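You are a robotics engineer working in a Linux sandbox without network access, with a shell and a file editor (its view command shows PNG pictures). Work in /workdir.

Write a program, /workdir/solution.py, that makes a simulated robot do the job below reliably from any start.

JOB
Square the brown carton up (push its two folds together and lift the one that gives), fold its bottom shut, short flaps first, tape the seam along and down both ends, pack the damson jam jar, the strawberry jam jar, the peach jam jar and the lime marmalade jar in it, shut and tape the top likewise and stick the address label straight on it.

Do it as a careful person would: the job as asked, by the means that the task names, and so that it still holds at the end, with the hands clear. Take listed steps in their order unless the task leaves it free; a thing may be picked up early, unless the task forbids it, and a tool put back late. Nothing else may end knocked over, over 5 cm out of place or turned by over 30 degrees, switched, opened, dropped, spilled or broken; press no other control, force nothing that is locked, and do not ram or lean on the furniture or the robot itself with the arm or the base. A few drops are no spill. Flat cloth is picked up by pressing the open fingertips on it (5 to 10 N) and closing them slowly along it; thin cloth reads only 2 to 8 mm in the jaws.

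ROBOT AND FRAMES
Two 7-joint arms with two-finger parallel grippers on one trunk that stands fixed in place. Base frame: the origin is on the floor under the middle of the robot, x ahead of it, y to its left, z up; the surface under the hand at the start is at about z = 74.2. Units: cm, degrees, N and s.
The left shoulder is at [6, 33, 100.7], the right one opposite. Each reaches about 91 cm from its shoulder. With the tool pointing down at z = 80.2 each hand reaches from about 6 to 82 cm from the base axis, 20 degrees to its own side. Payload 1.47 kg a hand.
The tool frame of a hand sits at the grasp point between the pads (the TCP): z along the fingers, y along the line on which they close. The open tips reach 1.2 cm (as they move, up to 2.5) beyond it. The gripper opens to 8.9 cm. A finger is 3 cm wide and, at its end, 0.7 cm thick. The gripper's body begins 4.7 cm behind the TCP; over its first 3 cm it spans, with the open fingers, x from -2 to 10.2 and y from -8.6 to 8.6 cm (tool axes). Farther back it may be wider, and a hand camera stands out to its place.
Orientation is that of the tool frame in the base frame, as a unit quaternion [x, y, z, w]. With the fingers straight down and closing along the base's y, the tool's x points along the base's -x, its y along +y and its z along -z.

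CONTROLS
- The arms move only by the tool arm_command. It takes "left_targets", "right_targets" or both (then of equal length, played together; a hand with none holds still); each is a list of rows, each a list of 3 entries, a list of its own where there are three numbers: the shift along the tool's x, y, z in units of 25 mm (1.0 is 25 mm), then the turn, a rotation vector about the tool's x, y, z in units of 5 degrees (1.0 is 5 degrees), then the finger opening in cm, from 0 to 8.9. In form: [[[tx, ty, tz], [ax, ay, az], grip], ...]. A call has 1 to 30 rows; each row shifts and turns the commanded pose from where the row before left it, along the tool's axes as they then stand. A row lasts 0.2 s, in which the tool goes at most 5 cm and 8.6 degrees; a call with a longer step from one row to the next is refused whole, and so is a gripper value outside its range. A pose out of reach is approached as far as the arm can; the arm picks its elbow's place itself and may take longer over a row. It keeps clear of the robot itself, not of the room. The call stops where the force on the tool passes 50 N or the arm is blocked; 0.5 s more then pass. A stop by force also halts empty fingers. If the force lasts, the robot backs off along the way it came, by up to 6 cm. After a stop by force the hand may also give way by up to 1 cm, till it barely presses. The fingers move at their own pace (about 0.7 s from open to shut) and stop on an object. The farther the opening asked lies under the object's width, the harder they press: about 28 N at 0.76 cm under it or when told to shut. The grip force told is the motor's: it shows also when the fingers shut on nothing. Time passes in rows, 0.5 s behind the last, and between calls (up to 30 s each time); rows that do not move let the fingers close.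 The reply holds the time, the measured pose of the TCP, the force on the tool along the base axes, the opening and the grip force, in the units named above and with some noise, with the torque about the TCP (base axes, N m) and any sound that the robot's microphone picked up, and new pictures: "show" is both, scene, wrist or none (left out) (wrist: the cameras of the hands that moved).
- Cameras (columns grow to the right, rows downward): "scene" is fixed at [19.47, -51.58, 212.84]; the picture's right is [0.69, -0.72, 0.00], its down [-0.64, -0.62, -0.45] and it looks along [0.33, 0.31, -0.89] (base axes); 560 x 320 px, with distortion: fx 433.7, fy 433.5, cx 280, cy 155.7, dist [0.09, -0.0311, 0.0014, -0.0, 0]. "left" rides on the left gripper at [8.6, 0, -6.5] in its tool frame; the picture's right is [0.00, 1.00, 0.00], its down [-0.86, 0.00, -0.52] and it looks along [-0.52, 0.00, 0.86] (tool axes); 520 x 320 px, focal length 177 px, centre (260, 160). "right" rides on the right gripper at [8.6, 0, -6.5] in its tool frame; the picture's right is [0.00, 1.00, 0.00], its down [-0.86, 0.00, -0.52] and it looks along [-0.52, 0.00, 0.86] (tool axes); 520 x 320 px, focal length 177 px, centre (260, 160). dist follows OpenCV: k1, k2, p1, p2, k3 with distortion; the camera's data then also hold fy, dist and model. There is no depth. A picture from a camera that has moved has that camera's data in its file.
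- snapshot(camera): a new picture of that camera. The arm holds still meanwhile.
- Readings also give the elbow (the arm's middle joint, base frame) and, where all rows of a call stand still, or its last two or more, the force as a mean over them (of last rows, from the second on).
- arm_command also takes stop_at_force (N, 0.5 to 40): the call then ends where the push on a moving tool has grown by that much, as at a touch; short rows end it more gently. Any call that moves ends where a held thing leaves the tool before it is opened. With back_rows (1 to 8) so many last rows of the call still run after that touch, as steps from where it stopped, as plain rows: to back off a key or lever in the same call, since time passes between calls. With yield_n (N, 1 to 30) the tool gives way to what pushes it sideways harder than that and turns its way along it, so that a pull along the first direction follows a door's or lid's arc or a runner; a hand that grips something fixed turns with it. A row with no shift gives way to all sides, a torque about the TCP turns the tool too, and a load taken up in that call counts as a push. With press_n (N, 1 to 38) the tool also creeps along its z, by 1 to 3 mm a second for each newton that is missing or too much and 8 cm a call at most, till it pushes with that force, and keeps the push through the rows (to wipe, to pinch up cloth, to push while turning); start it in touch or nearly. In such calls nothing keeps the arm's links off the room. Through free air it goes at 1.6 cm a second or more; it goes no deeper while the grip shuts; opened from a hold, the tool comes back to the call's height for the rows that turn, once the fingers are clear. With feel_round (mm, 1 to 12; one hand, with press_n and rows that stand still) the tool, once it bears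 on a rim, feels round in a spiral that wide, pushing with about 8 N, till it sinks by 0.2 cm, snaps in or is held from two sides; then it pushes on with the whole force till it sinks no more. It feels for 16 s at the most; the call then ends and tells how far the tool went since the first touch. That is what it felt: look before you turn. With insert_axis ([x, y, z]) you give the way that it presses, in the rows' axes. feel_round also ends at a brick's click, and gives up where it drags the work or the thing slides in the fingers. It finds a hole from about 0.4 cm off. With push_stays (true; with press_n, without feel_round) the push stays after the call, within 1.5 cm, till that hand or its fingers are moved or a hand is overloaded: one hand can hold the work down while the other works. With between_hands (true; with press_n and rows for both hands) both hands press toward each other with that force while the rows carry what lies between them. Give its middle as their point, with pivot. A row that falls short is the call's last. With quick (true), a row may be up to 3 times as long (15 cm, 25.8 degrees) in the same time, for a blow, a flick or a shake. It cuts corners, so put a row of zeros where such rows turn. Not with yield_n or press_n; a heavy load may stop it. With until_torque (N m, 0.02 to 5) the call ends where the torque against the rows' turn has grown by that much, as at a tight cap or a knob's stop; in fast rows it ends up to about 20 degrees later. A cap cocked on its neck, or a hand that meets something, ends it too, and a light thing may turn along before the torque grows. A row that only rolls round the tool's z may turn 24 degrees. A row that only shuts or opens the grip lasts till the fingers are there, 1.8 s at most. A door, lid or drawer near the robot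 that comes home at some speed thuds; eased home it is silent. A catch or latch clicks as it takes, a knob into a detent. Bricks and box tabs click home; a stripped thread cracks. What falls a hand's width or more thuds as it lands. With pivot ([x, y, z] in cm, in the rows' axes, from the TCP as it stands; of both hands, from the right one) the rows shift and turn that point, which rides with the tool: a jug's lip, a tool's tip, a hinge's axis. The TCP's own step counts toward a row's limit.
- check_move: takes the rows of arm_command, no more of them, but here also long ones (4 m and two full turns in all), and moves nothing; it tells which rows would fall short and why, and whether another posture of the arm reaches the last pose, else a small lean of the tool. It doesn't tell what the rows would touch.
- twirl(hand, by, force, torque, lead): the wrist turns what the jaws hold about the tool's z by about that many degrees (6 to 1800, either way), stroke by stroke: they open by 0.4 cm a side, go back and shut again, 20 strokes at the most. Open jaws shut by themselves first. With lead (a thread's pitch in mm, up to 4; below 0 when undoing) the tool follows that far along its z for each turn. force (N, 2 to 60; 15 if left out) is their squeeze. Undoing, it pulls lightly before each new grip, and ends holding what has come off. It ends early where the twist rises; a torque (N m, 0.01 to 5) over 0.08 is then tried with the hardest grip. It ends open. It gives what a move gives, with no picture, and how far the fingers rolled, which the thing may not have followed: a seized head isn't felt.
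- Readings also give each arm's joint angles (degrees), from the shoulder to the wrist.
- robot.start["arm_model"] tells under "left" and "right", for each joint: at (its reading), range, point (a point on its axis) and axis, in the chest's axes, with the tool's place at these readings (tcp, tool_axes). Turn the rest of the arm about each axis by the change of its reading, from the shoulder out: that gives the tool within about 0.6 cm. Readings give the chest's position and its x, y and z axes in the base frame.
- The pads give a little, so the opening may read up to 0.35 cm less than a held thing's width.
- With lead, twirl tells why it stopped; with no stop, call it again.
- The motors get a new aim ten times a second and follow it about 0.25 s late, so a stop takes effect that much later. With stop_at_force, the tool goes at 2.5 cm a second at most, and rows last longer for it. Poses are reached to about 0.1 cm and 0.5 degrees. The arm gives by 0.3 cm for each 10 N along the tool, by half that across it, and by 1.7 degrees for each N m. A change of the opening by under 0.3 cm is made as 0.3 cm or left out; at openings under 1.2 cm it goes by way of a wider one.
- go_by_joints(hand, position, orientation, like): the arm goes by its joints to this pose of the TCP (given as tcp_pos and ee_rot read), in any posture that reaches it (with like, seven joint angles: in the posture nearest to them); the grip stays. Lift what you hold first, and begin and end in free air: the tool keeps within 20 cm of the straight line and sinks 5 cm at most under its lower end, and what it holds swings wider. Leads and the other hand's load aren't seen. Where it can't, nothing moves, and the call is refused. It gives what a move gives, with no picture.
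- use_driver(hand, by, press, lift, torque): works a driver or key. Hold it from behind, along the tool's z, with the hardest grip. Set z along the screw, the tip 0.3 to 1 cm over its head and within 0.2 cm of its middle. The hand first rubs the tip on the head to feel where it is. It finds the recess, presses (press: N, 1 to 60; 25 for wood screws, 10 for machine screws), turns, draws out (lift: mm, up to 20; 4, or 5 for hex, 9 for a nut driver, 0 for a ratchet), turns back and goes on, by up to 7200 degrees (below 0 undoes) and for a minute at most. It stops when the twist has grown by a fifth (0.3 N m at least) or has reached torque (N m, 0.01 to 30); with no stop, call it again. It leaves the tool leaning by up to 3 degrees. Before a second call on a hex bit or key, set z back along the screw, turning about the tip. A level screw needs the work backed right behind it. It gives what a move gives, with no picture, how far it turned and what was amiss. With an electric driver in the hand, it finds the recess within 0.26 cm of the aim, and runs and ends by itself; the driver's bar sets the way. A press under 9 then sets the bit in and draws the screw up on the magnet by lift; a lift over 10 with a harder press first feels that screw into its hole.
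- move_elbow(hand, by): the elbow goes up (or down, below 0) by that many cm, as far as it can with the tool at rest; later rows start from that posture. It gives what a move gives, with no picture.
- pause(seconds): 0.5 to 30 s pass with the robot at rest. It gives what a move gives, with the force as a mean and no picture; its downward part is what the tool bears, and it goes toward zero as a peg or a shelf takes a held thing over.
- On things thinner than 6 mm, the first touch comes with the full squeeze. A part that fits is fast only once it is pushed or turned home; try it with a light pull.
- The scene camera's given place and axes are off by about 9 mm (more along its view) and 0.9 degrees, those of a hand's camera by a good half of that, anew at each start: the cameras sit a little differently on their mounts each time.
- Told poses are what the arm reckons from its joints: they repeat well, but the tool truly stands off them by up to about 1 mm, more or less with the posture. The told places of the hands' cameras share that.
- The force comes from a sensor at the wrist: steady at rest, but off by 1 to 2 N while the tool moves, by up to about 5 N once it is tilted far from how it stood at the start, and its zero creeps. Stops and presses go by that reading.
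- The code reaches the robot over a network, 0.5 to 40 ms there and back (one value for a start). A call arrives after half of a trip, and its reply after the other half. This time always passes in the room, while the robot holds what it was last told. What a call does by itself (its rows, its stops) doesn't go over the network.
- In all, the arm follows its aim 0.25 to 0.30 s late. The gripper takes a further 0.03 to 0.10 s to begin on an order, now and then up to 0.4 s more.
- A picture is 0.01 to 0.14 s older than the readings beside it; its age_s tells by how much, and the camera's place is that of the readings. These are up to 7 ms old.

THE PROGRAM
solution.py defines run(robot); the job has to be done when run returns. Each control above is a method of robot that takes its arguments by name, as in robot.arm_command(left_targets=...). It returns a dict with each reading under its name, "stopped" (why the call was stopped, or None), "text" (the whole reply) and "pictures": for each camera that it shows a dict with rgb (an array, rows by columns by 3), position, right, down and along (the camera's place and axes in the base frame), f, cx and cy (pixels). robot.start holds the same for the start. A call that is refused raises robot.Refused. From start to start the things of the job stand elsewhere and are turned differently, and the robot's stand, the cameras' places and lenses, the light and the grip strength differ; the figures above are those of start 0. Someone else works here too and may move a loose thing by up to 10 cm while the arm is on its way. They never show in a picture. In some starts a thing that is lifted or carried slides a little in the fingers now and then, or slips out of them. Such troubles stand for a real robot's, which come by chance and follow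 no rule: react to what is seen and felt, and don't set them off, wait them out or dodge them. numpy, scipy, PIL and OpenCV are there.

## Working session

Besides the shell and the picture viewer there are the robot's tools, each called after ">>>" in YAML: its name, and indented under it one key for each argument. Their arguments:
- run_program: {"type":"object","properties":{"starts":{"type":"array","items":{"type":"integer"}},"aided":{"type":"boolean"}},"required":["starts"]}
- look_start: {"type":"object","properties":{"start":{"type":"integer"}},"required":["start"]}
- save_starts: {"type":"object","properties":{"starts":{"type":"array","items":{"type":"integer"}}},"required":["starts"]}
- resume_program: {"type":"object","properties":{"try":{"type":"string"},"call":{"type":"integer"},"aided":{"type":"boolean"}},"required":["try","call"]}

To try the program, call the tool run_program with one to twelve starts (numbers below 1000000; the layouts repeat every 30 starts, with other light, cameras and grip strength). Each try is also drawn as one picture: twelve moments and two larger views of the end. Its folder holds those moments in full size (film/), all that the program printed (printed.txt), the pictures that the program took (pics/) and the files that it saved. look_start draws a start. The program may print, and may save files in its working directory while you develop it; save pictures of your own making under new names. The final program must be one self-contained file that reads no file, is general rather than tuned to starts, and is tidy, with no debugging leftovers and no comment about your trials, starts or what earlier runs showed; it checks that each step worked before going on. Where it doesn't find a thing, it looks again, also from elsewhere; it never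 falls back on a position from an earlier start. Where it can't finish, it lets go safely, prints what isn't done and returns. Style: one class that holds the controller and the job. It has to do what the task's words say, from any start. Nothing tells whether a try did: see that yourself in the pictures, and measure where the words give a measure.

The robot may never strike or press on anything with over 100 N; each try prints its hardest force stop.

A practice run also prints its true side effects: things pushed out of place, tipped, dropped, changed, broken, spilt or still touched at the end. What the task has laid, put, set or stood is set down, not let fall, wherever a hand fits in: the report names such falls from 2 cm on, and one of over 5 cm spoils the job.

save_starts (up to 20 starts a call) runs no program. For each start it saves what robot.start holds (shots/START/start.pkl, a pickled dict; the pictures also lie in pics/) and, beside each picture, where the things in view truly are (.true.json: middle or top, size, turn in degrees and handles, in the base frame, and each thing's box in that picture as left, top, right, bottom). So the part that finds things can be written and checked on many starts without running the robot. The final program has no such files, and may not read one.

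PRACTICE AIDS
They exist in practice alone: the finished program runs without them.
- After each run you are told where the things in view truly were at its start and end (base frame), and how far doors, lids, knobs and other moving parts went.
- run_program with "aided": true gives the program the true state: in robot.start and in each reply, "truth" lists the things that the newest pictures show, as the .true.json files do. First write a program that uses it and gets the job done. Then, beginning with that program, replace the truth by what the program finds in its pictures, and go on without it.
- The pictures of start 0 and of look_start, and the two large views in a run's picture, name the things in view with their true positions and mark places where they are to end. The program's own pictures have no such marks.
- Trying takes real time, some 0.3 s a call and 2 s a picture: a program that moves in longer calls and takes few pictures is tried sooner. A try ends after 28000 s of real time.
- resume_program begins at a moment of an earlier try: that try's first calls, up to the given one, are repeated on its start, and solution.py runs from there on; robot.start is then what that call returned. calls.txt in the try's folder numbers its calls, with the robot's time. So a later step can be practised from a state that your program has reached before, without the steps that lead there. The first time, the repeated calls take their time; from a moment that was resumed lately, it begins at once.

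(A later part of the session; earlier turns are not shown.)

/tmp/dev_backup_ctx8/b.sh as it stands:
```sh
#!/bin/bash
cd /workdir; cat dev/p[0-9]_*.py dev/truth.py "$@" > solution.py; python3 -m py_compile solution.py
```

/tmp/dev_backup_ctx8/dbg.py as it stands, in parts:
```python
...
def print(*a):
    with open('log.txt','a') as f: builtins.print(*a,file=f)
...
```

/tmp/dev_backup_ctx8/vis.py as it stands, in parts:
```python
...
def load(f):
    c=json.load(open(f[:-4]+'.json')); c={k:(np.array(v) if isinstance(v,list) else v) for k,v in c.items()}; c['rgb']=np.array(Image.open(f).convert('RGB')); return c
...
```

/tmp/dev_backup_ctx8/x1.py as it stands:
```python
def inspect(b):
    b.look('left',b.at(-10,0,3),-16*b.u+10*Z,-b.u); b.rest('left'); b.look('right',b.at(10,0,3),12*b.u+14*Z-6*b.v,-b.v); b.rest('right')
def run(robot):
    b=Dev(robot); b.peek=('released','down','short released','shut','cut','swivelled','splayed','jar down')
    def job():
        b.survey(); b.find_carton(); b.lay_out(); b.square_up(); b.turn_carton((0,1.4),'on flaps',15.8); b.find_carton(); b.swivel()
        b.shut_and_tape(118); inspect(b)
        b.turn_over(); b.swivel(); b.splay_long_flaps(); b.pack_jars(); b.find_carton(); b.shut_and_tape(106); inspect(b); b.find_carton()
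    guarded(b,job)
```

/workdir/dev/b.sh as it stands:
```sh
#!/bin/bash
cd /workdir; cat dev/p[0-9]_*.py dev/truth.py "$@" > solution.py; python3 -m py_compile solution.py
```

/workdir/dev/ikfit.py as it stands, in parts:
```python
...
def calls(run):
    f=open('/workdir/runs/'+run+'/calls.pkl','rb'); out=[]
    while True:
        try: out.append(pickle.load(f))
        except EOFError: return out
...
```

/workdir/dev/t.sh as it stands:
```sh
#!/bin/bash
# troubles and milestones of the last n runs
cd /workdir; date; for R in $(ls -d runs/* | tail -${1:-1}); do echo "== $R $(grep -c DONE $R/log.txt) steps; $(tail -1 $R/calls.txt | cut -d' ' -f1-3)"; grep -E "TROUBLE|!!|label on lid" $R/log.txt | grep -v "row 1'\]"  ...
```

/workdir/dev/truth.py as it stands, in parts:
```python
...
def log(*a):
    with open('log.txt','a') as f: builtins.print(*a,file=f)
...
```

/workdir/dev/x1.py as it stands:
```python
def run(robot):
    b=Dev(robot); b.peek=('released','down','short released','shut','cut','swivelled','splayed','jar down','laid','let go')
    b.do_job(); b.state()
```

View /workdir/runs/080_start183/film.png

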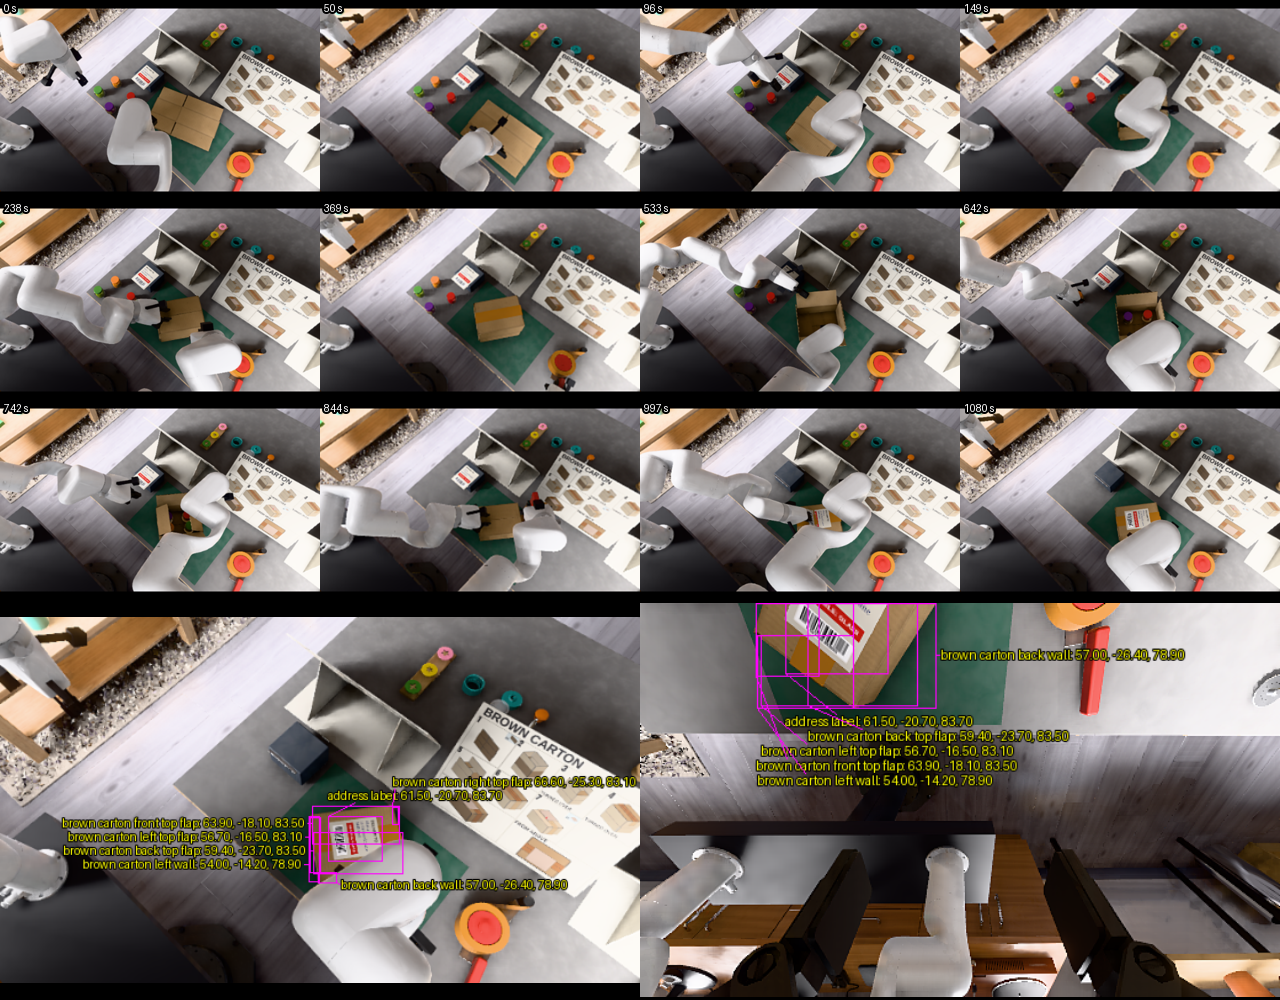

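```bash
cd /workdir && dev/b.sh dev/x1.py
```

```text
(no output)
```

>>> run_program:
  starts: [181,189,202,204,205,206,207,193,195,209]
  aided: true

```text
start 181: the program ran to its end; ended at 1118 s after 596 calls; force stops 0; side effects: none; picture: runs/083_start181/film.png
truly, at the start (base frame, cm): brown carton middle [55.0, -16.0, 74.4], turned -90.0 degrees; damson jam jar middle [42.0, 15.0, 77.1], turned 100.0 degrees; brown carton inside top [51.0, -16.0, 81.5], turned -90.0 degrees; strawberry jam jar middle [50.8, 21.0, 77.1], turned 45.0 degrees; peach jam jar middle [43.5, 6.2, 77.1], turned -52.0 degrees; lime marmalade jar middle [57.2, 4.9, 77.1], turned -112.0 degrees; address label middle [66.0, 8.0, 81.5], turned -90.0 degrees; brown carton back bottom flap middle [46.9, -30.0, 75.3], turned to 0.0 degrees (shut 90.0, open 0.0); brown carton front bottom flap middle [46.9, -16.0, 74.4], turned to 0.0 degrees (shut 90.0, open 0.0); brown carton left bottom flap middle [47.3, -13.0, 75.0], turned to 0.0 degrees (shut 90.0, open 0.0); brown carton back wall middle [55.0, -30.0, 75.3], turned to 178.0 degrees (shut 90.0, open 0.0); brown carton left wall middle [55.0, -13.0, 75.0], turned to 2.0 degrees (shut 90.0, open 0.0); brown carton left top flap middle [62.7, -13.0, 75.0], turned to 0.0 degrees (shut 90.0, open 0.0); brown carton back top flap middle [63.1, -30.0, 75.3], turned to 0.0 degrees (shut 90.0, open 0.0); brown carton front top flap middle [63.1, -16.0, 74.4], turned to 0.0 degrees (shut 90.0, open 0.0); label feeder middle [68.6, 8.0, 77.7], turned -90.0 degrees
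truly, at the end (base frame, cm): brown carton middle [64.0, -10.8, 78.9], turned -37.0 degrees; address label middle [59.5, -16.6, 83.7], turned -127.0 degrees; brown carton back top flap middle [57.8, -19.7, 83.5], turned to 90.0 degrees (shut 90.0, open 0.0); brown carton back wall middle [55.7, -22.5, 78.9], turned to 91.6 degrees (shut 90.0, open 0.0); brown carton left top flap middle [54.6, -12.6, 83.1], turned to 89.7 degrees (shut 90.0, open 0.0); brown carton front top flap middle [61.9, -13.7, 83.5], turned to 90.0 degrees (shut 90.0, open 0.0); red tape gun middle [58.5, -53.3, 76.9], turned 4.0 degrees; brown carton right wall middle [68.0, -22.8, 78.9], turned to 88.4 degrees (shut 90.0, open 0.0); brown carton left wall middle [51.7, -10.5, 78.9], turned to 88.4 degrees (shut 90.0, open 0.0)
truly, parts that move: brown carton back bottom flap turns from 90 (shut) to 0 (open) degrees: 0 at the start, -1.3 to 90.3 on the way, 90 at the end; brown carton front bottom flap turns from 90 (shut) to 0 (open) degrees: 0 at the start, -0.2 to 90.3 on the way, 90 at the end; brown carton left bottom flap turns from 90 (shut) to 0 (open) degrees: 0 at the start, 0 to 102.1 on the way, 89.7 at the end; brown carton back wall turns from 90 (shut) to 0 (open) degrees: 178 at the start, 45 to 178 on the way, 91.6 at the end; brown carton left wall turns from 90 (shut) to 0 (open) degrees: 2 at the start, 2 to 135 on the way, 88.4 at the end; brown carton left top flap turns from 90 (shut) to 0 (open) degrees: 0 at the start, -2.7 to 90 on the way, 89.7 at the end; brown carton back top flap turns from 90 (shut) to 0 (open) degrees: 0 at the start, -60.5 to 90.3 on the way, 90 at the end; brown carton front top flap turns from 90 (shut) to 0 (open) degrees: 0 at the start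, -62.9 to 90.3 on the way, 90 at the end

start 189: the program ran to its end; ended at 711 s after 428 calls; force stops 0; side effects: jp damson broken; jp damson was dropped, not set down; picture: runs/083_start189/film.png
truly, at the start (base frame, cm): brown carton middle [65.7, -24.8, 74.4], turned -92.0 degrees; damson jam jar middle [48.5, 8.6, 77.1], turned -107.0 degrees; brown carton inside top [61.7, -24.7, 81.5], turned -92.0 degrees; strawberry jam jar middle [53.1, -3.3, 77.1], turned 172.0 degrees; peach jam jar middle [57.6, 11.0, 77.1], turned 164.0 degrees; lime marmalade jar middle [62.4, 0.1, 77.1], turned -134.0 degrees; address label middle [71.0, -2.0, 81.5], turned -90.0 degrees; brown carton back bottom flap middle [57.1, -38.6, 75.3], turned to 0.0 degrees (shut 90.0, open 0.0); brown carton front bottom flap middle [57.6, -24.6, 74.4], turned to 0.0 degrees (shut 90.0, open 0.0); brown carton left bottom flap middle [58.0, -21.6, 75.0], turned to 0.0 degrees (shut 90.0, open 0.0); brown carton back wall middle [65.3, -38.8, 75.3], turned to 178.0 degrees (shut 90.0, open 0.0); brown carton left wall middle [65.8, -21.8, 75.0], turned to 2.0 degrees (shut 90.0, open 0.0); brown carton back top flap middle [73.4, -39.0, 75.3], turned to 0.0 degrees (shut 90.0, open 0.0); brown carton front top flap middle [73.8, -25.1, 74.4], turned to 0.0 degrees (shut 90.0, open 0.0); brown carton left top flap middle [73.5, -22.0, 75.0], turned to 0.0 degrees (shut 90.0, open 0.0); label feeder middle [73.6, -2.0, 77.7], turned -90.0 degrees
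truly, at the end (base frame, cm): brown carton middle [66.0, -21.2, 78.9], turned -47.0 degrees; damson jam jar middle [1361.0, 324.3, -5997.1], turned -76.0 degrees; brown carton inside top [60.8, -26.1, 75.0], turned -47.0 degrees; strawberry jam jar middle [53.1, -3.3, 77.1], turned 172.0 degrees; peach jam jar middle [57.6, 11.0, 77.1], turned 164.0 degrees; lime marmalade jar middle [62.4, 0.1, 77.1], turned -134.0 degrees; address label middle [71.0, -2.0, 81.5], turned -90.0 degrees; brown carton back top flap middle [54.2, -32.5, 86.5], turned to -33.7 degrees (shut 90.0, open 0.0); brown carton left top flap middle [53.8, -18.7, 86.7], turned to 0.0 degrees (shut 90.0, open 0.0); brown carton right top flap middle [67.8, -33.6, 86.7], turned to -0.0 degrees (shut 90.0, open 0.0); brown carton back wall middle [55.7, -31.1, 78.9], turned to 90.8 degrees (shut 90.0, open 0.0); brown carton front top flap middle [67.2, -20.1, 86.7], turned to -27.3 degrees (shut 90.0, open 0.0); brown carton left wall middle [53.8, -18.8, 78.9], turned to 89.2 degrees (shut 90.0, open 0.0); brown carton right wall middle [67.8, -33.6, 78.9], turned to 89.2 degrees (shut 90.0, open 0.0); brown carton back bottom flap middle [58.3, -28.7, 74.4], turned to 90.0 degrees (shut 90.0, open 0.0); brown carton left bottom flap middle [56.3, -21.3, 74.7], turned to 89.7 degrees (shut 90.0, open 0.0)
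truly, parts that move: brown carton back bottom flap turns from 90 (shut) to 0 (open) degrees: 0 at the start, -0.2 to 90.3 on the way, 90 at the end; brown carton front bottom flap turns from 90 (shut) to 0 (open) degrees: 0 at the start, -0.1 to 90.3 on the way, 90 at the end; brown carton left bottom flap turns from 90 (shut) to 0 (open) degrees: 0 at the start, 0 to 100.9 on the way, 89.7 at the end; brown carton back wall turns from 90 (shut) to 0 (open) degrees: 178 at the start, 45 to 178 on the way, 90.8 at the end; brown carton left wall turns from 90 (shut) to 0 (open) degrees: 2 at the start, 2 to 135 on the way, 89.2 at the end; brown carton back top flap turns from 90 (shut) to 0 (open) degrees: 0 at the start, -60.9 to 1.9 on the way, -33.7 at the end; brown carton front top flap turns from 90 (shut) to 0 (open) degrees: 0 at the start, -62.9 to 10.3 on the way, -27.3 at the end; brown carton left top flap turns from 90 (shut) to 0 (open) degrees: 0 at the start, 0 to 0 on the way, 0 at the end
Stopped because the damson jam jar is not to be seen standing on the table. Not done: packing the damson jam jar, packing the strawberry jam jar, packing the peach jam jar, packing the lime marmalade jar, shutting and taping its top, sticking the label on.

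start 202: the program ran to its end; ended at 1141 s after 603 calls; force stops 0; side effects: none; picture: runs/083_start202/film.png
truly, at the start (base frame, cm): damson jam jar middle [60.3, 21.1, 77.1], turned 140.0 degrees; brown carton inside top [67.1, -17.1, 81.5], turned -107.0 degrees; strawberry jam jar middle [60.4, 8.1, 77.1], turned -168.0 degrees; peach jam jar middle [70.6, 21.1, 77.1], turned -137.0 degrees; lime marmalade jar middle [68.1, 4.4, 77.1], turned 112.0 degrees; address label middle [81.0, 8.0, 81.5], turned -90.0 degrees; brown carton front bottom flap middle [63.1, -15.9, 74.4], turned to 0.0 degrees (shut 90.0, open 0.0); brown carton left bottom flap middle [64.4, -13.1, 75.0], turned to 0.0 degrees (shut 90.0, open 0.0); brown carton back bottom flap middle [59.1, -29.3, 75.3], turned to 0.0 degrees (shut 90.0, open 0.0); brown carton right bottom flap middle [58.6, -32.2, 74.6], turned to -0.0 degrees (shut 90.0, open 0.0); brown carton left wall middle [71.8, -15.3, 75.0], turned to 2.0 degrees (shut 90.0, open 0.0); brown carton back wall middle [66.8, -31.6, 75.3], turned to 178.0 degrees (shut 90.0, open 0.0); brown carton left top flap middle [79.2, -17.6, 75.0], turned to 0.0 degrees (shut 90.0, open 0.0); brown carton front top flap middle [78.7, -20.6, 74.4], turned to 0.0 degrees (shut 90.0, open 0.0); brown carton back top flap middle [74.6, -34.0, 75.3], turned to 0.0 degrees (shut 90.0, open 0.0)
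truly, at the end (base frame, cm): brown carton middle [68.3, -14.5, 78.9], turned -40.0 degrees; address label middle [63.5, -19.7, 83.7], turned -130.0 degrees; brown carton back top flap middle [61.3, -22.7, 83.5], turned to 90.0 degrees (shut 90.0, open 0.0); brown carton back wall middle [59.0, -25.5, 78.9], turned to 90.0 degrees (shut 90.0, open 0.0); brown carton left top flap middle [58.6, -15.7, 83.1], turned to 89.7 degrees (shut 90.0, open 0.0); brown carton right top flap middle [68.7, -24.2, 83.1], turned to 89.7 degrees (shut 90.0, open 0.0); brown carton front top flap middle [66.0, -17.2, 83.5], turned to 90.0 degrees (shut 90.0, open 0.0); brown carton left wall middle [55.9, -13.4, 78.9], turned to 90.0 degrees (shut 90.0, open 0.0)
truly, parts that move: brown carton front bottom flap turns from 90 (shut) to 0 (open) degrees: 0 at the start, -0.1 to 90.3 on the way, 90 at the end; brown carton left bottom flap turns from 90 (shut) to 0 (open) degrees: 0 at the start, 0 to 105.1 on the way, 89.7 at the end; brown carton back bottom flap turns from 90 (shut) to 0 (open) degrees: 0 at the start, -0.8 to 90.3 on the way, 90 at the end; brown carton right bottom flap turns from 90 (shut) to 0 (open) degrees: -0 at the start, -0 to 110.3 on the way, 89.7 at the end; brown carton left wall turns from 90 (shut) to 0 (open) degrees: 2 at the start, 2 to 135 on the way, 90 at the end; brown carton back wall turns from 90 (shut) to 0 (open) degrees: 178 at the start, 45 to 178 on the way, 90 at the end; brown carton left top flap turns from 90 (shut) to 0 (open) degrees: 0 at the start, -2.7 to 90 on the way, 89.7 at the end; brown carton front top flap turns from 90 (shut) to 0 (open) degrees: 0 at the start, -62.9 to 90.3 on the way, 90 at the end

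start 204: the program ran to its end; ended at 1129 s after 597 calls; force stops 0; side effects: none; picture: runs/083_start204/film.png
truly, at the start (base frame, cm): damson jam jar middle [54.4, 28.8, 77.1], turned -106.0 degrees; brown carton inside top [58.3, -6.9, 81.5], turned -84.0 degrees; strawberry jam jar middle [51.2, 10.3, 77.2], turned -150.0 degrees; peach jam jar middle [64.7, 31.6, 77.1], turned -54.0 degrees; lime marmalade jar middle [64.0, 13.5, 77.1], turned -90.0 degrees; address label middle [76.0, 18.0, 81.5], turned -90.0 degrees; brown carton back bottom flap middle [55.5, -21.2, 75.3], turned to 0.0 degrees (shut 90.0, open 0.0); brown carton front bottom flap middle [54.2, -7.3, 74.4], turned to 0.0 degrees (shut 90.0, open 0.0); brown carton left bottom flap middle [54.3, -4.2, 75.0], turned to 0.0 degrees (shut 90.0, open 0.0); brown carton back wall middle [63.6, -20.4, 75.3], turned to 178.0 degrees (shut 90.0, open 0.0); brown carton left wall middle [62.0, -3.5, 75.0], turned to 2.0 degrees (shut 90.0, open 0.0); brown carton back top flap middle [71.7, -19.6, 75.3], turned to 0.0 degrees (shut 90.0, open 0.0); brown carton front top flap middle [70.4, -5.7, 74.4], turned to 0.0 degrees (shut 90.0, open 0.0); brown carton left top flap middle [69.7, -2.7, 75.0], turned to 0.0 degrees (shut 90.0, open 0.0)
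truly, at the end (base frame, cm): brown carton middle [63.8, -10.3, 78.9], turned -37.0 degrees; address label middle [59.5, -15.9, 83.7], turned -126.0 degrees; brown carton back top flap middle [57.6, -19.1, 83.5], turned to 90.0 degrees (shut 90.0, open 0.0); brown carton back wall middle [55.4, -22.0, 78.9], turned to 91.0 degrees (shut 90.0, open 0.0); brown carton right top flap middle [64.9, -20.1, 83.1], turned to 89.7 degrees (shut 90.0, open 0.0); brown carton left top flap middle [54.3, -12.1, 83.1], turned to 89.7 degrees (shut 90.0, open 0.0); brown carton front top flap middle [61.7, -13.2, 83.5], turned to 90.0 degrees (shut 90.0, open 0.0); brown carton left wall middle [51.4, -10.1, 78.9], turned to 89.0 degrees (shut 90.0, open 0.0)
truly, parts that move: brown carton back bottom flap turns from 90 (shut) to 0 (open) degrees: 0 at the start, 0 to 90.4 on the way, 90 at the end; brown carton front bottom flap turns from 90 (shut) to 0 (open) degrees: 0 at the start, -0.1 to 90.3 on the way, 90 at the end; brown carton left bottom flap turns from 90 (shut) to 0 (open) degrees: 0 at the start, 0 to 103.6 on the way, 89.7 at the end; brown carton back wall turns from 90 (shut) to 0 (open) degrees: 178 at the start, 45 to 178 on the way, 91 at the end; brown carton left wall turns from 90 (shut) to 0 (open) degrees: 2 at the start, 2 to 135 on the way, 89 at the end; brown carton back top flap turns from 90 (shut) to 0 (open) degrees: 0 at the start, -61.5 to 90.3 on the way, 90 at the end; brown carton front top flap turns from 90 (shut) to 0 (open) degrees: 0 at the start, -62.7 to 90.3 on the way, 90 at the end; brown carton left top flap turns from 90 (shut) to 0 (open) degrees: 0 at the start, -1.9 to 90 on the way, 89.7 at the end

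start 205: the program ran to its end; ended at 1143 s after 602 calls; force stops 0; side effects: none; picture: runs/083_start205/film.png
truly, at the start (base frame, cm): damson jam jar middle [54.3, 12.7, 77.1], turned -138.0 degrees; brown carton inside top [60.0, -6.3, 81.5], turned -106.0 degrees; strawberry jam jar middle [66.8, 30.8, 77.1], turned -143.0 degrees; peach jam jar middle [55.2, 21.5, 77.1], turned -79.0 degrees; lime marmalade jar middle [63.9, 15.2, 77.1], turned -143.0 degrees; address label middle [75.0, 19.0, 81.5], turned -90.0 degrees; brown carton back bottom flap middle [52.2, -18.7, 75.3], turned to 0.0 degrees (shut 90.0, open 0.0); brown carton front bottom flap middle [56.0, -5.2, 74.4], turned to 0.0 degrees (shut 90.0, open 0.0); brown carton left bottom flap middle [57.2, -2.4, 75.0], turned to 0.0 degrees (shut 90.0, open 0.0); brown carton back wall middle [60.1, -20.9, 75.3], turned to 178.0 degrees (shut 90.0, open 0.0); brown carton left wall middle [64.6, -4.5, 75.0], turned to 2.0 degrees (shut 90.0, open 0.0); brown carton back top flap middle [67.9, -23.0, 75.3], turned to 0.0 degrees (shut 90.0, open 0.0)
truly, at the end (base frame, cm): brown carton middle [64.5, -10.8, 78.9], turned -38.0 degrees; address label middle [60.1, -16.2, 83.7], turned -128.0 degrees; brown carton back top flap middle [57.9, -19.4, 83.5], turned to 90.0 degrees (shut 90.0, open 0.0); brown carton back wall middle [55.7, -22.2, 78.9], turned to 90.8 degrees (shut 90.0, open 0.0); brown carton right top flap middle [65.3, -20.6, 83.1], turned to 89.7 degrees (shut 90.0, open 0.0); brown carton left top flap middle [54.9, -12.4, 83.1], turned to 89.7 degrees (shut 90.0, open 0.0); brown carton front top flap middle [62.2, -13.6, 83.5], turned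 to 90.1 degrees (shut 90.0, open 0.0); brown carton left wall middle [52.1, -10.2, 78.9], turned to 89.2 degrees (shut 90.0, open 0.0)
truly, parts that move: brown carton back bottom flap turns from 90 (shut) to 0 (open) degrees: 0 at the start, 0 to 90.3 on the way, 90 at the end; brown carton front bottom flap turns from 90 (shut) to 0 (open) degrees: 0 at the start, -0.2 to 90.3 on the way, 90 at the end; brown carton left bottom flap turns from 90 (shut) to 0 (open) degrees: 0 at the start, 0 to 100.6 on the way, 89.7 at the end; brown carton back wall turns from 90 (shut) to 0 (open) degrees: 178 at the start, 45 to 178 on the way, 90.8 at the end; brown carton left wall turns from 90 (shut) to 0 (open) degrees: 2 at the start, 2 to 135 on the way, 89.2 at the end; brown carton back top flap turns from 90 (shut) to 0 (open) degrees: 0 at the start, -60.3 to 90.3 on the way, 90 at the end; brown carton front top flap turns from 90 (shut) to 0 (open) degrees: 0 at the start, -62.7 to 90.3 on the way, 90.1 at the end; brown carton left top flap turns from 90 (shut) to 0 (open) degrees: 0 at the start, -2.4 to 90 on the way, 89.7 at the end

start 206: the program ran to its end; ended at 1110 s after 585 calls; force stops 0; side effects: none; picture: runs/083_start206/film.png
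truly, at the start (base frame, cm): brown carton middle [65.0, -11.0, 74.4], turned -90.0 degrees; damson jam jar middle [53.5, 23.1, 77.1], turned -109.0 degrees; brown carton inside top [61.0, -11.0, 81.5], turned -90.0 degrees; strawberry jam jar middle [66.5, 17.0, 77.1], turned 94.0 degrees; peach jam jar middle [69.4, 24.0, 77.1], turned -108.0 degrees; lime marmalade jar middle [55.0, 6.7, 77.1], turned -114.0 degrees; address label middle [76.0, 13.0, 81.5], turned -90.0 degrees; brown carton left bottom flap middle [57.3, -8.0, 75.0], turned to 0.0 degrees (shut 90.0, open 0.0); brown carton front bottom flap middle [56.9, -11.0, 74.4], turned to 0.0 degrees (shut 90.0, open 0.0); brown carton back bottom flap middle [56.9, -25.0, 75.3], turned to 0.0 degrees (shut 90.0, open 0.0); label feeder middle [78.6, 13.0, 77.7], turned -90.0 degrees; brown carton left wall middle [65.0, -8.0, 75.0], turned to 2.0 degrees (shut 90.0, open 0.0); brown carton back wall middle [65.0, -25.0, 75.3], turned to 178.0 degrees (shut 90.0, open 0.0)
truly, at the end (base frame, cm): brown carton middle [64.8, -12.3, 78.9], turned -38.0 degrees; address label middle [60.0, -18.4, 83.7], turned -128.0 degrees; brown carton back top flap middle [58.4, -21.0, 83.5], turned to 90.0 degrees (shut 90.0, open 0.0); brown carton back wall middle [56.2, -23.8, 78.9], turned to 91.2 degrees (shut 90.0, open 0.0); brown carton left top flap middle [55.3, -13.9, 83.1], turned to 89.7 degrees (shut 90.0, open 0.0); brown carton right top flap middle [65.7, -22.2, 83.1], turned to 89.7 degrees (shut 90.0, open 0.0); brown carton front top flap middle [62.6, -15.1, 83.5], turned to 90.0 degrees (shut 90.0, open 0.0); brown carton left wall middle [52.5, -11.8, 78.9], turned to 88.8 degrees (shut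 90.0, open 0.0); brown carton right wall middle [68.5, -24.4, 78.9], turned to 88.8 degrees (shut 90.0, open 0.0)
truly, parts that move: brown carton left bottom flap turns from 90 (shut) to 0 (open) degrees: 0 at the start, 0 to 102.8 on the way, 89.7 at the end; brown carton front bottom flap turns from 90 (shut) to 0 (open) degrees: 0 at the start, -0.2 to 90.3 on the way, 90 at the end; brown carton back bottom flap turns from 90 (shut) to 0 (open) degrees: 0 at the start, -0.3 to 90.4 on the way, 90 at the end; brown carton left wall turns from 90 (shut) to 0 (open) degrees: 2 at the start, 2 to 135 on the way, 88.8 at the end; brown carton back wall turns from 90 (shut) to 0 (open) degrees: 178 at the start, 45 to 178 on the way, 91.2 at the end; brown carton back top flap turns from 90 (shut) to 0 (open) degrees: 0 at the start, -60.4 to 90.3 on the way, 90 at the end; brown carton left top flap turns from 90 (shut) to 0 (open) degrees: 0 at the start, -2.6 to 90 on the way, 89.7 at the end; brown carton front top flap turns from 90 (shut) to 0 (open) degrees: 0 at the start, -62.8 to 90.3 on the way, 90 at the end

start 207: the program ran to its end; ended at 1114 s after 595 calls; force stops 0; side effects: none; picture: runs/083_start207/film.png
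truly, at the start (base frame, cm): brown carton middle [64.3, -8.7, 74.4], turned -88.0 degrees; damson jam jar middle [66.8, 30.6, 77.1], turned 35.0 degrees; brown carton inside top [60.3, -8.9, 81.5], turned -88.0 degrees; strawberry jam jar middle [54.2, 24.4, 77.1], turned 105.0 degrees; peach jam jar middle [66.3, 16.6, 77.1], turned 141.0 degrees; lime marmalade jar middle [58.2, 16.0, 77.1], turned 169.0 degrees; address label middle [76.0, 18.0, 81.5], turned -90.0 degrees; brown carton front bottom flap middle [56.2, -9.0, 74.4], turned to 0.0 degrees (shut 90.0, open 0.0); brown carton left bottom flap middle [56.5, -6.0, 75.0], turned to 0.0 degrees (shut 90.0, open 0.0); brown carton back bottom flap middle [56.6, -23.0, 75.3], turned to 0.0 degrees (shut 90.0, open 0.0); brown carton left wall middle [64.2, -5.7, 75.0], turned to 2.0 degrees (shut 90.0, open 0.0); brown carton back wall middle [64.7, -22.7, 75.3], turned to 178.0 degrees (shut 90.0, open 0.0); label feeder middle [78.6, 18.0, 77.7], turned -90.0 degrees; brown carton left top flap middle [71.9, -5.5, 75.0], turned to 0.0 degrees (shut 90.0, open 0.0); brown carton front top flap middle [72.4, -8.5, 74.4], turned to 0.0 degrees (shut 90.0, open 0.0); brown carton back top flap middle [72.8, -22.5, 75.3], turned to 0.0 degrees (shut 90.0, open 0.0)
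truly, at the end (base frame, cm): brown carton middle [65.2, -11.4, 78.9], turned -37.0 degrees; address label middle [60.9, -17.0, 83.7], turned -126.0 degrees; brown carton back top flap middle [58.8, -20.1, 83.5], turned to 90.0 degrees (shut 90.0, open 0.0); brown carton back wall middle [56.7, -23.0, 78.9], turned to 90.8 degrees (shut 90.0, open 0.0); brown carton left top flap middle [55.7, -13.2, 83.1], turned to 89.7 degrees (shut 90.0, open 0.0); brown carton right top flap middle [66.2, -21.2, 83.1], turned to 89.7 degrees (shut 90.0, open 0.0); brown carton front top flap middle [63.1, -14.3, 83.5], turned to 90.0 degrees (shut 90.0, open 0.0); brown carton left wall middle [52.8, -11.0, 78.9], turned to 89.2 degrees (shut 90.0, open 0.0); brown carton right wall middle [69.1, -23.4, 78.9], turned to 89.2 degrees (shut 90.0, open 0.0)
truly, parts that move: brown carton front bottom flap turns from 90 (shut) to 0 (open) degrees: 0 at the start, -0.4 to 90.3 on the way, 90 at the end; brown carton left bottom flap turns from 90 (shut) to 0 (open) degrees: 0 at the start, 0 to 101.7 on the way, 89.7 at the end; brown carton back bottom flap turns from 90 (shut) to 0 (open) degrees: 0 at the start, 0 to 90.3 on the way, 90 at the end; brown carton left wall turns from 90 (shut) to 0 (open) degrees: 2 at the start, 2 to 134.9 on the way, 89.2 at the end; brown carton back wall turns from 90 (shut) to 0 (open) degrees: 178 at the start, 45.1 to 178 on the way, 90.8 at the end; brown carton left top flap turns from 90 (shut) to 0 (open) degrees: 0 at the start, -1.1 to 90 on the way, 89.7 at the end; brown carton front top flap turns from 90 (shut) to 0 (open) degrees: 0 at the start, -62.3 to 90.3 on the way, 90 at the end; brown carton back top flap turns from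 90 (shut) to 0 (open) degrees: 0 at the start, -61.2 to 90.3 on the way, 90 at the end

start 193: the program ran to its end; ended at 1103 s after 578 calls; force stops 0; side effects: none; picture: runs/083_start193/film.png
truly, at the start (base frame, cm): damson jam jar middle [61.7, 13.0, 77.1], turned 1.0 degrees; brown carton inside top [65.8, -18.0, 81.5], turned -103.0 degrees; strawberry jam jar middle [60.1, 1.7, 77.1], turned -1.0 degrees; peach jam jar middle [82.0, 19.8, 77.1], turned -85.0 degrees; lime marmalade jar middle [69.1, 6.0, 77.1], turned -88.0 degrees; address label middle [79.7, 7.4, 81.5], turned -88.0 degrees; brown carton front bottom flap middle [61.7, -17.0, 74.4], turned to 0.0 degrees (shut 90.0, open 0.0); brown carton left bottom flap middle [62.8, -14.2, 75.0], turned to 0.0 degrees (shut 90.0, open 0.0); brown carton back bottom flap middle [58.7, -30.7, 75.3], turned to 0.0 degrees (shut 90.0, open 0.0); brown carton right bottom flap middle [58.4, -33.7, 74.6], turned to -0.0 degrees (shut 90.0, open 0.0); brown carton left wall middle [70.3, -15.9, 75.0], turned to 2.0 degrees (shut 90.0, open 0.0); brown carton back wall middle [66.6, -32.5, 75.3], turned to 178.0 degrees (shut 90.0, open 0.0); brown carton left top flap middle [77.9, -17.6, 75.0], turned to 0.0 degrees (shut 90.0, open 0.0); brown carton front top flap middle [77.6, -20.6, 74.4], turned to 0.0 degrees (shut 90.0, open 0.0)
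truly, at the end (base frame, cm): brown carton middle [67.7, -16.8, 78.9], turned -42.0 degrees; address label middle [62.6, -22.0, 83.7], turned -132.0 degrees; brown carton back top flap middle [60.7, -25.0, 83.5], turned to 90.0 degrees (shut 90.0, open 0.0); brown carton left top flap middle [58.1, -17.7, 83.1], turned to 89.7 degrees (shut 90.0, open 0.0); brown carton back wall middle [58.3, -27.6, 78.9], turned to 90.9 degrees (shut 90.0, open 0.0); brown carton right top flap middle [67.9, -26.6, 83.1], turned to 89.7 degrees (shut 90.0, open 0.0); brown carton front top flap middle [65.3, -19.4, 83.5], turned to 90.0 degrees (shut 90.0, open 0.0); brown carton left wall middle [55.4, -15.4, 78.9], turned to 89.1 degrees (shut 90.0, open 0.0); brown carton right wall middle [70.6, -29.0, 78.9], turned to 89.1 degrees (shut 90.0, open 0.0)
truly, parts that move: brown carton front bottom flap turns from 90 (shut) to 0 (open) degrees: 0 at the start, -0.2 to 90.3 on the way, 90 at the end; brown carton left bottom flap turns from 90 (shut) to 0 (open) degrees: 0 at the start, 0 to 101.9 on the way, 89.7 at the end; brown carton back bottom flap turns from 90 (shut) to 0 (open) degrees: 0 at the start, -0.2 to 90.3 on the way, 90 at the end; brown carton right bottom flap turns from 90 (shut) to 0 (open) degrees: -0 at the start, -0 to 102.7 on the way, 89.7 at the end; brown carton left wall turns from 90 (shut) to 0 (open) degrees: 2 at the start, 2 to 135 on the way, 89.1 at the end; brown carton back wall turns from 90 (shut) to 0 (open) degrees: 178 at the start, 45 to 178 on the way, 90.9 at the end; brown carton left top flap turns from 90 (shut) to 0 (open) degrees: 0 at the start, -3.7 to 90 on the way, 89.7 at the end; brown carton front top flap turns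 from 90 (shut) to 0 (open) degrees: 0 at the start, -63.1 to 90.3 on the way, 90 at the end

start 195: the program ran to its end; ended at 1096 s after 577 calls; force stops 0; side effects: none; picture: runs/083_start195/film.png
truly, at the start (base frame, cm): damson jam jar middle [63.6, 12.1, 77.1], turned 109.0 degrees; brown carton inside top [60.1, -27.4, 81.5], turned -107.0 degrees; strawberry jam jar middle [51.0, 5.3, 77.1], turned -60.0 degrees; peach jam jar middle [51.8, -3.2, 77.1], turned 100.0 degrees; lime marmalade jar middle [60.0, 0.5, 77.1], turned 9.0 degrees; address label middle [73.8, -1.8, 81.5], turned -82.0 degrees; brown carton left bottom flap middle [57.4, -23.4, 75.0], turned to 0.0 degrees (shut 90.0, open 0.0); brown carton front bottom flap middle [56.2, -26.2, 74.4], turned to 0.0 degrees (shut 90.0, open 0.0); brown carton back bottom flap middle [52.0, -39.5, 75.3], turned to 0.0 degrees (shut 90.0, open 0.0); brown carton left wall middle [64.8, -25.7, 75.0], turned to 2.0 degrees (shut 90.0, open 0.0); brown carton back wall middle [59.7, -42.0, 75.3], turned to 178.0 degrees (shut 90.0, open 0.0); brown carton left top flap middle [72.2, -28.1, 75.0], turned to 0.0 degrees (shut 90.0, open 0.0); brown carton front top flap middle [71.7, -31.1, 74.4], turned to 0.0 degrees (shut 90.0, open 0.0); brown carton back top flap middle [67.5, -44.4, 75.3], turned to 0.0 degrees (shut 90.0, open 0.0); label feeder middle [76.4, -1.4, 77.7], turned -82.0 degrees
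truly, at the end (base frame, cm): brown carton middle [65.4, -20.6, 78.9], turned -47.0 degrees; address label middle [59.6, -25.3, 83.7], turned -137.0 degrees; brown carton back top flap middle [57.5, -28.1, 83.5], turned to 90.0 degrees (shut 90.0, open 0.0); brown carton left top flap middle [55.7, -20.7, 83.1], turned to 89.7 degrees (shut 90.0, open 0.0); brown carton right top flap middle [64.6, -30.4, 83.1], turned to 89.7 degrees (shut 90.0, open 0.0); brown carton back wall middle [54.9, -30.5, 78.9], turned to 90.7 degrees (shut 90.0, open 0.0); brown carton front top flap middle [62.7, -23.1, 83.5], turned to 90.0 degrees (shut 90.0, open 0.0); brown carton left wall middle [53.2, -18.1, 78.9], turned to 89.3 degrees (shut 90.0, open 0.0); brown carton right wall middle [67.0, -33.1, 78.9], turned to 89.3 degrees (shut 90.0, open 0.0)
truly, parts that move: brown carton left bottom flap turns from 90 (shut) to 0 (open) degrees: 0 at the start, 0 to 101.1 on the way, 89.7 at the end; brown carton front bottom flap turns from 90 (shut) to 0 (open) degrees: 0 at the start, 0 to 90.3 on the way, 90 at the end; brown carton back bottom flap turns from 90 (shut) to 0 (open) degrees: 0 at the start, 0 to 90.3 on the way, 90 at the end; brown carton left wall turns from 90 (shut) to 0 (open) degrees: 2 at the start, 2 to 135 on the way, 89.3 at the end; brown carton back wall turns from 90 (shut) to 0 (open) degrees: 178 at the start, 45 to 178 on the way, 90.7 at the end; brown carton left top flap turns from 90 (shut) to 0 (open) degrees: 0 at the start, -4.4 to 90 on the way, 89.7 at the end; brown carton front top flap turns from 90 (shut) to 0 (open) degrees: 0 at the start, -62.7 to 90.3 on the way, 90 at the end; brown carton back top flap turns from 90 (shut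) to 0 (open) degrees: 0 at the start, -59.4 to 90.3 on the way, 90 at the end

start 209: the program ran to its end; ended at 2128 s after 1148 calls; force stops 0; side effects: none; picture: runs/083_start209/film.png
truly, at the start (base frame, cm): brown carton middle [55.5, -25.9, 74.4], turned -71.0 degrees; damson jam jar middle [49.4, 6.7, 77.1], turned 110.0 degrees; brown carton inside top [51.8, -27.2, 81.5], turned -71.0 degrees; strawberry jam jar middle [42.0, 2.2, 77.1], turned 86.0 degrees; peach jam jar middle [63.7, 17.0, 77.1], turned -143.0 degrees; lime marmalade jar middle [50.9, -1.8, 77.1], turned -91.0 degrees; address label middle [64.7, 4.3, 81.5], turned -82.0 degrees; brown carton left wall middle [54.5, -23.0, 75.0], turned to 2.0 degrees (shut 90.0, open 0.0); brown carton left bottom flap middle [47.2, -25.5, 75.0], turned to 0.0 degrees (shut 90.0, open 0.0); brown carton front bottom flap middle [47.8, -28.5, 74.4], turned to 0.0 degrees (shut 90.0, open 0.0); brown carton left top flap middle [61.9, -20.5, 75.0], turned to 0.0 degrees (shut 90.0, open 0.0); brown carton front top flap middle [63.2, -23.3, 74.4], turned to 0.0 degrees (shut 90.0, open 0.0); brown carton back wall middle [60.0, -39.1, 75.3], turned to 178.0 degrees (shut 90.0, open 0.0); brown carton back bottom flap middle [52.3, -41.8, 75.3], turned to 0.0 degrees (shut 90.0, open 0.0); brown carton back top flap middle [67.7, -36.5, 75.3], turned to 0.0 degrees (shut 90.0, open 0.0); label feeder middle [67.3, 4.7, 77.7], turned -82.0 degrees
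truly, at the end (base frame, cm): brown carton middle [64.3, -15.2, 78.9], turned -40.0 degrees; address label middle [59.9, -20.6, 83.7], turned -129.0 degrees; brown carton back top flap middle [57.6, -23.7, 83.5], turned to 90.0 degrees (shut 90.0, open 0.0); brown carton back wall middle [55.3, -26.4, 78.9], turned to 91.2 degrees (shut 90.0, open 0.0); brown carton left top flap middle [54.8, -16.5, 83.1], turned to 89.7 degrees (shut 90.0, open 0.0); brown carton right top flap middle [64.9, -25.1, 83.1], turned to 89.7 degrees (shut 90.0, open 0.0); brown carton front top flap middle [62.0, -17.9, 83.5], turned to 90.1 degrees (shut 90.0, open 0.0); brown carton left wall middle [52.0, -14.3, 78.9], turned to 88.8 degrees (shut 90.0, open 0.0)
truly, parts that move: brown carton left wall turns from 90 (shut) to 0 (open) degrees: 2 at the start, 2 to 135 on the way, 88.8 at the end; brown carton left bottom flap turns from 90 (shut) to 0 (open) degrees: 0 at the start, 0 to 103.8 on the way, 89.7 at the end; brown carton front bottom flap turns from 90 (shut) to 0 (open) degrees: 0 at the start, 0 to 90.3 on the way, 90 at the end; brown carton left top flap turns from 90 (shut) to 0 (open) degrees: 0 at the start, -2.7 to 90 on the way, 89.7 at the end; brown carton front top flap turns from 90 (shut) to 0 (open) degrees: 0 at the start, -62.9 to 90.3 on the way, 90.1 at the end; brown carton back wall turns from 90 (shut) to 0 (open) degrees: 178 at the start, 45 to 178 on the way, 91.2 at the end; brown carton back bottom flap turns from 90 (shut) to 0 (open) degrees: 0 at the start, 0 to 90.3 on the way, 90 at the end; brown carton back top flap turns from 90 (shut) to 0 (open) degrees: 0 at the start, -62.6 to 90.3 on the way, 90 at the end
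```

```bash
cd /workdir && dev/t.sh 10
```

```text
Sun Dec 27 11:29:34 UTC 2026
== runs/083_start181 13 steps; 594 1118.0 s
  !! 256 go_by_joints the robot refused a move (it found no way there; nothing moved)
  !! 267 stopped in row 3 (left hand): the arm was blocked (forearm on something outside); the commanded pose is now th [] [[17, 47, 19, 128, -16, -68, 2], [-111, 83, 73, 142, -4, 21, -84]]
267 TROUBLE hard stop
340 TROUBLE the fingers missed the strawberry jam jar
  !! 514 go_by_joints the robot refused a move (it found no way there; nothing moved)
591 label on lid [-0.31 -0.13] -0.56
== runs/083_start189 7 steps; 428 710.7 s
  !! 317 stopped in row 4 (right hand): the held thing left the tool [] [[-7, -29, 1, 119, 0, 89, -6], [6, 12, 41, 110, -22, 40, 31]]
317 TROUBLE the damson jam jar slipped out of the fingers
345 TROUBLE the damson jam jar is not to be seen standing on the table
  (+3 alike)
Stopped because the damson jam jar is not to be seen standing on the table. Not done: packing the da
== runs/083_start193 13 steps; 577 1103.5 s
  !! 498 go_by_joints the robot refused a move (it found no way there; nothing moved)
573 label on lid [-0.26 -0.09] -0.49
== runs/083_start195 13 steps; 577 1096.5 s
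  !! 323  ['left hand : row 2 (row 2: joint 5, 7 at its end (1 is at the shoulder); short by 3.4 cm and 0.0 degrees)'] [[100, 1, -54, 133, 174, 24, -175], [-7, -12, 14, 110, 1, 63, 7]]
572 label on lid [-0.44 -0.21] 0.81
== runs/083_start202 13 steps; 602 1140.6 s
  !! 514 go_by_joints the robot refused a move (it found no way there; nothing moved)
598 label on lid [-0.15  0.05] -0.84
== runs/083_start204 13 steps; 597 1128.6 s
592 label on lid [-0.14  0.13] -0.21
== runs/083_start205 13 steps; 602 1142.8 s
597 label on lid [-0.15  0.19] 0.48
== runs/083_start206 13 steps; 585 1110.0 s
327 TROUBLE the fingers missed the strawberry jam jar
580 label on lid [-0.12 -0.56] -0.18
== runs/083_start207 13 steps; 594 1113.8 s
  !! 511 go_by_joints the robot refused a move (it found no way there; nothing moved)
590 label on lid [-0.08  0.09] 1.04
== runs/083_start209 13 steps; 1148 2127.9 s
151 TROUBLE the tape gun hangs askew in the fingers
769 TROUBLE the fingers missed the strawberry jam jar
899 TROUBLE the tape gun hangs askew in the fingers
1143 label on lid [-0.    0.14] 0.13
  (+18 alike)
```

```bash
cd /workdir && cat > dev/l.sh <<'E'
#!/bin/bash
# l.sh RUN first last [width]: log lines of a range of calls
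awk -v a=$2 -v b=$3 '{n=$1; if($1=="!!") n=$2} n~/^[0-9]+$/{p=(n>=a&&n<=b)} p' /workdir/runs/$1/log.txt | sed -E 's/; the commanded pose is now the measured one//' | cut -c1-${4:-200}
E
chmod +x dev/l.sh; dev/l.sh 083_start189 305 325 | grep -v "None 0"; python3 - <<'E'
import pickle,numpy as np
np.set_printoptions(precision=1,suppress=True,linewidth=200)
f=open('/workdir/runs/083_start189/calls.pkl','rb')
while True:
    try: c=pickle.load(f)
    except EOFError: break
    if 314<=c['n']<=319:
        a=c['after']; print(c['n'],c['name'],len(c['kw'].get('right_targets',[])),a['clock'],a['right_tcp_pos'],a['right_gripper_width'],a['stopped'],a.get('heard'))
        if c['n']==317: print(np.array([r[0]+r[1] for r in c['kw']['right_targets']]))
E
echo; grep -E "gun in hand|TROUBLE|DONE" runs/083_start209/log.txt | sed -E 's/ L\[.*//' | head -24; dev/l.sh 083_start181 250 275 | cut -c1-220
```

```text
309 carton fit upright [ 60.95 -26.15 -46.79  -0.69   0.78 -36.7  -26.19] 0.94
309 carton fit upright [ 60.98 -26.11 -46.82  -0.68   0.8  -37.39 -25.26] 0.94
309 carton fit upright [ 60.98 -26.11 -46.63  -0.22   0.44 -37.04 -25.6 ] 0.94
      flaps left top flap=0.0 back top flap=-33.7 front top flap=-27.3 right top flap=-0.0 left bottom flap=89.7 back bottom flap=90.0
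      true [60.8,-26.2,78.9] -46.6 wall 89.2
310 DONE opening it wide L[-61.0,25.8,31.6] F[0.3,0.2,-0.6] w8.9 [-7,-29,1,119,0,89,-6] R[-4.9,-4.9,31.0] F[0.5,0.4,0.1] w8.9 [-12,-13,19,111,2,63,6]
312 fit damson jam jar [48.48  8.5 ] 0.9
312 fit strawberry jam jar [53.02 -3.57] 0.93
312 fit peach jam jar [57.64 10.93] 0.85
312 fit lime marmalade jar [62.46 -0.14] 0.94
315 jar gripped L[-61.0,25.8,31.5] F[0.5,0.2,-0.3] w8.9 [-7,-29,1,119,0,89,-6] R[-33.6,15.4,-2.5] F[0.3,0.4,-0.1] w5.0 [19,32,24,115,-52,20,56]
  !! 317 stopped in row 4 (right hand): the held thing left the tool [] [[-7, -29, 1, 119, 0, 89, -6], [6, 12, 41, 110, -22, 40, 31]]
317 TROUBLE the damson jam jar slipped out of the fingers L[-61.0,25.8,31.5] F[0.5,0.7,-0.6] w8.9 [-7,-29,1,119,0,89,-6] R[-33.5,15.4,16.4] F[0.6,-0.2,-0.6] w0.0 [6,12,41,110,-22,40,31] thud
325 carton fit upright [ 60.88 -26.13 -46.64  -0.03   0.76 -37.41 -25.28] 0.98
      true [60.8,-26.2,78.9] -46.6 wall 89.2
325 lid damson jam jar [-11.  -8.] 0.0
314 arm_command 1 571.6 [48.49, 8.53, 78.76] 7.2 None None
315 arm_command 1 573.0 [48.48, 8.48, 78.76] 4.97 None None
316 arm_command 4 574.4 [48.43, 8.46, 88.22] 4.97 None None
317 arm_command 15 575.5 [48.46, 8.33, 97.9] 0.0 stopped in row 4 (right hand): the held thing left the tool; the commanded pose is now the measured one thud
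[[ 0.4  0.  -1.   0.   0.   0. ]
 [ 0.4  0.  -1.   0.   0.   0. ]
 [ 0.4  0.  -1.   0.   0.   0. ]
 [ 0.4  0.  -1.   0.   0.   0. ]
 [-0.1  1.3 -0.   0.3 -0.1 -0.2]
 [-0.1  1.3 -0.1  0.3 -0.  -0.2]
 [-0.2  1.3 -0.1  0.3 -0.  -0.2]
 [-0.2  1.3 -0.1  0.3 -0.  -0.2]
 [-0.2  1.3 -0.2  0.3 -0.  -0.2]
 [-0.2  1.3 -0.2  0.3 -0.  -0.2]
 [-0.2  1.3 -0.2  0.3 -0.  -0.2]
 [-0.2  1.3 -0.2  0.3 -0.  -0.2]
 [-0.3  1.2 -0.3  0.3 -0.  -0.2]
 [-0.3  1.2 -0.3  0.3 -0.  -0.2]
 [-0.3  1.2 -0.3  0.3  0.  -0.2]]
318 arm_command 0 576.3 [48.49, 8.34, 97.92] 0.0 None crash
319 go_by_joints 0 577.1 [48.49, 8.34, 97.92] 0.0 None None

26 DONE looking the table over
26 DONE finding the jars
70 DONE squaring the carton up
90 DONE standing it bottom up
147 gun in hand [47.96  0.26  0.3 ] 0.97
151 gun in hand [86.06  6.12  2.63] 0.37
151 TROUBLE the tape gun hangs askew in the fingers
175 gun in hand [48.36  0.27  0.2 ] 0.97
179 gun in hand [86.81  5.44  2.86] 0.36
179 TROUBLE the tape gun hangs askew in the fingers
203 gun in hand [48.2   0.17  0.27] 0.97
207 gun in hand [52.57  1.71 -0.07] 0.64
207 TROUBLE the tape gun hangs askew in the fingers
231 gun in hand [48.23  0.27  0.17] 0.97
235 gun in hand [86.48  6.56  2.6 ] 0.35
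235 TROUBLE the tape gun hangs askew in the fingers
259 gun in hand [51.59  0.55  0.04] 0.98
263 gun in hand [86.36  7.86  2.  ] 0.41
263 TROUBLE the tape gun hangs askew in the fingers
263 TROUBLE the tape gun hangs askew in the fingers
308 gun in hand [52.15  0.75  0.05] 0.98
312 gun in hand [87.31  6.88  2.73] 0.39
312 TROUBLE the tape gun hangs askew in the fingers
336 gun in hand [48.62  0.24  0.28] 0.97
255 carton fit lying [ 55.56 -22.61 -89.13   0.23   0.26  -0.     0.01] 0.96
      true [55.8,-22.9,81.5] -89.4 wall 88.0
255 carton fit on flaps [ 51.68 -23.15 -89.4   -0.14  90.    90.    90.  ] 0.89
      true [55.8,-22.9,81.5] -89.4 wall 88.0
  !! 256 go_by_joints the robot refused a move (it found no way there; nothing moved)
  !! 267 stopped in row 3 (left hand): the arm was blocked (forearm on something outside); the commanded pose is now th [] [[17, 47, 19, 128, -16, -68, 2], [-111, 83, 73, 142, -4, 21, -84]]
267 TROUBLE hard stop L[-13.0,-1.6,4.9] F[-1.2,-1.1,-0.6] w0.0 [17,47,19,128,-16,-68,2] R[13.1,-2.0,3.5] F[0.3,-0.6,-0.3] w0.0 [-111,83,73,142,-4,21,-84]
```

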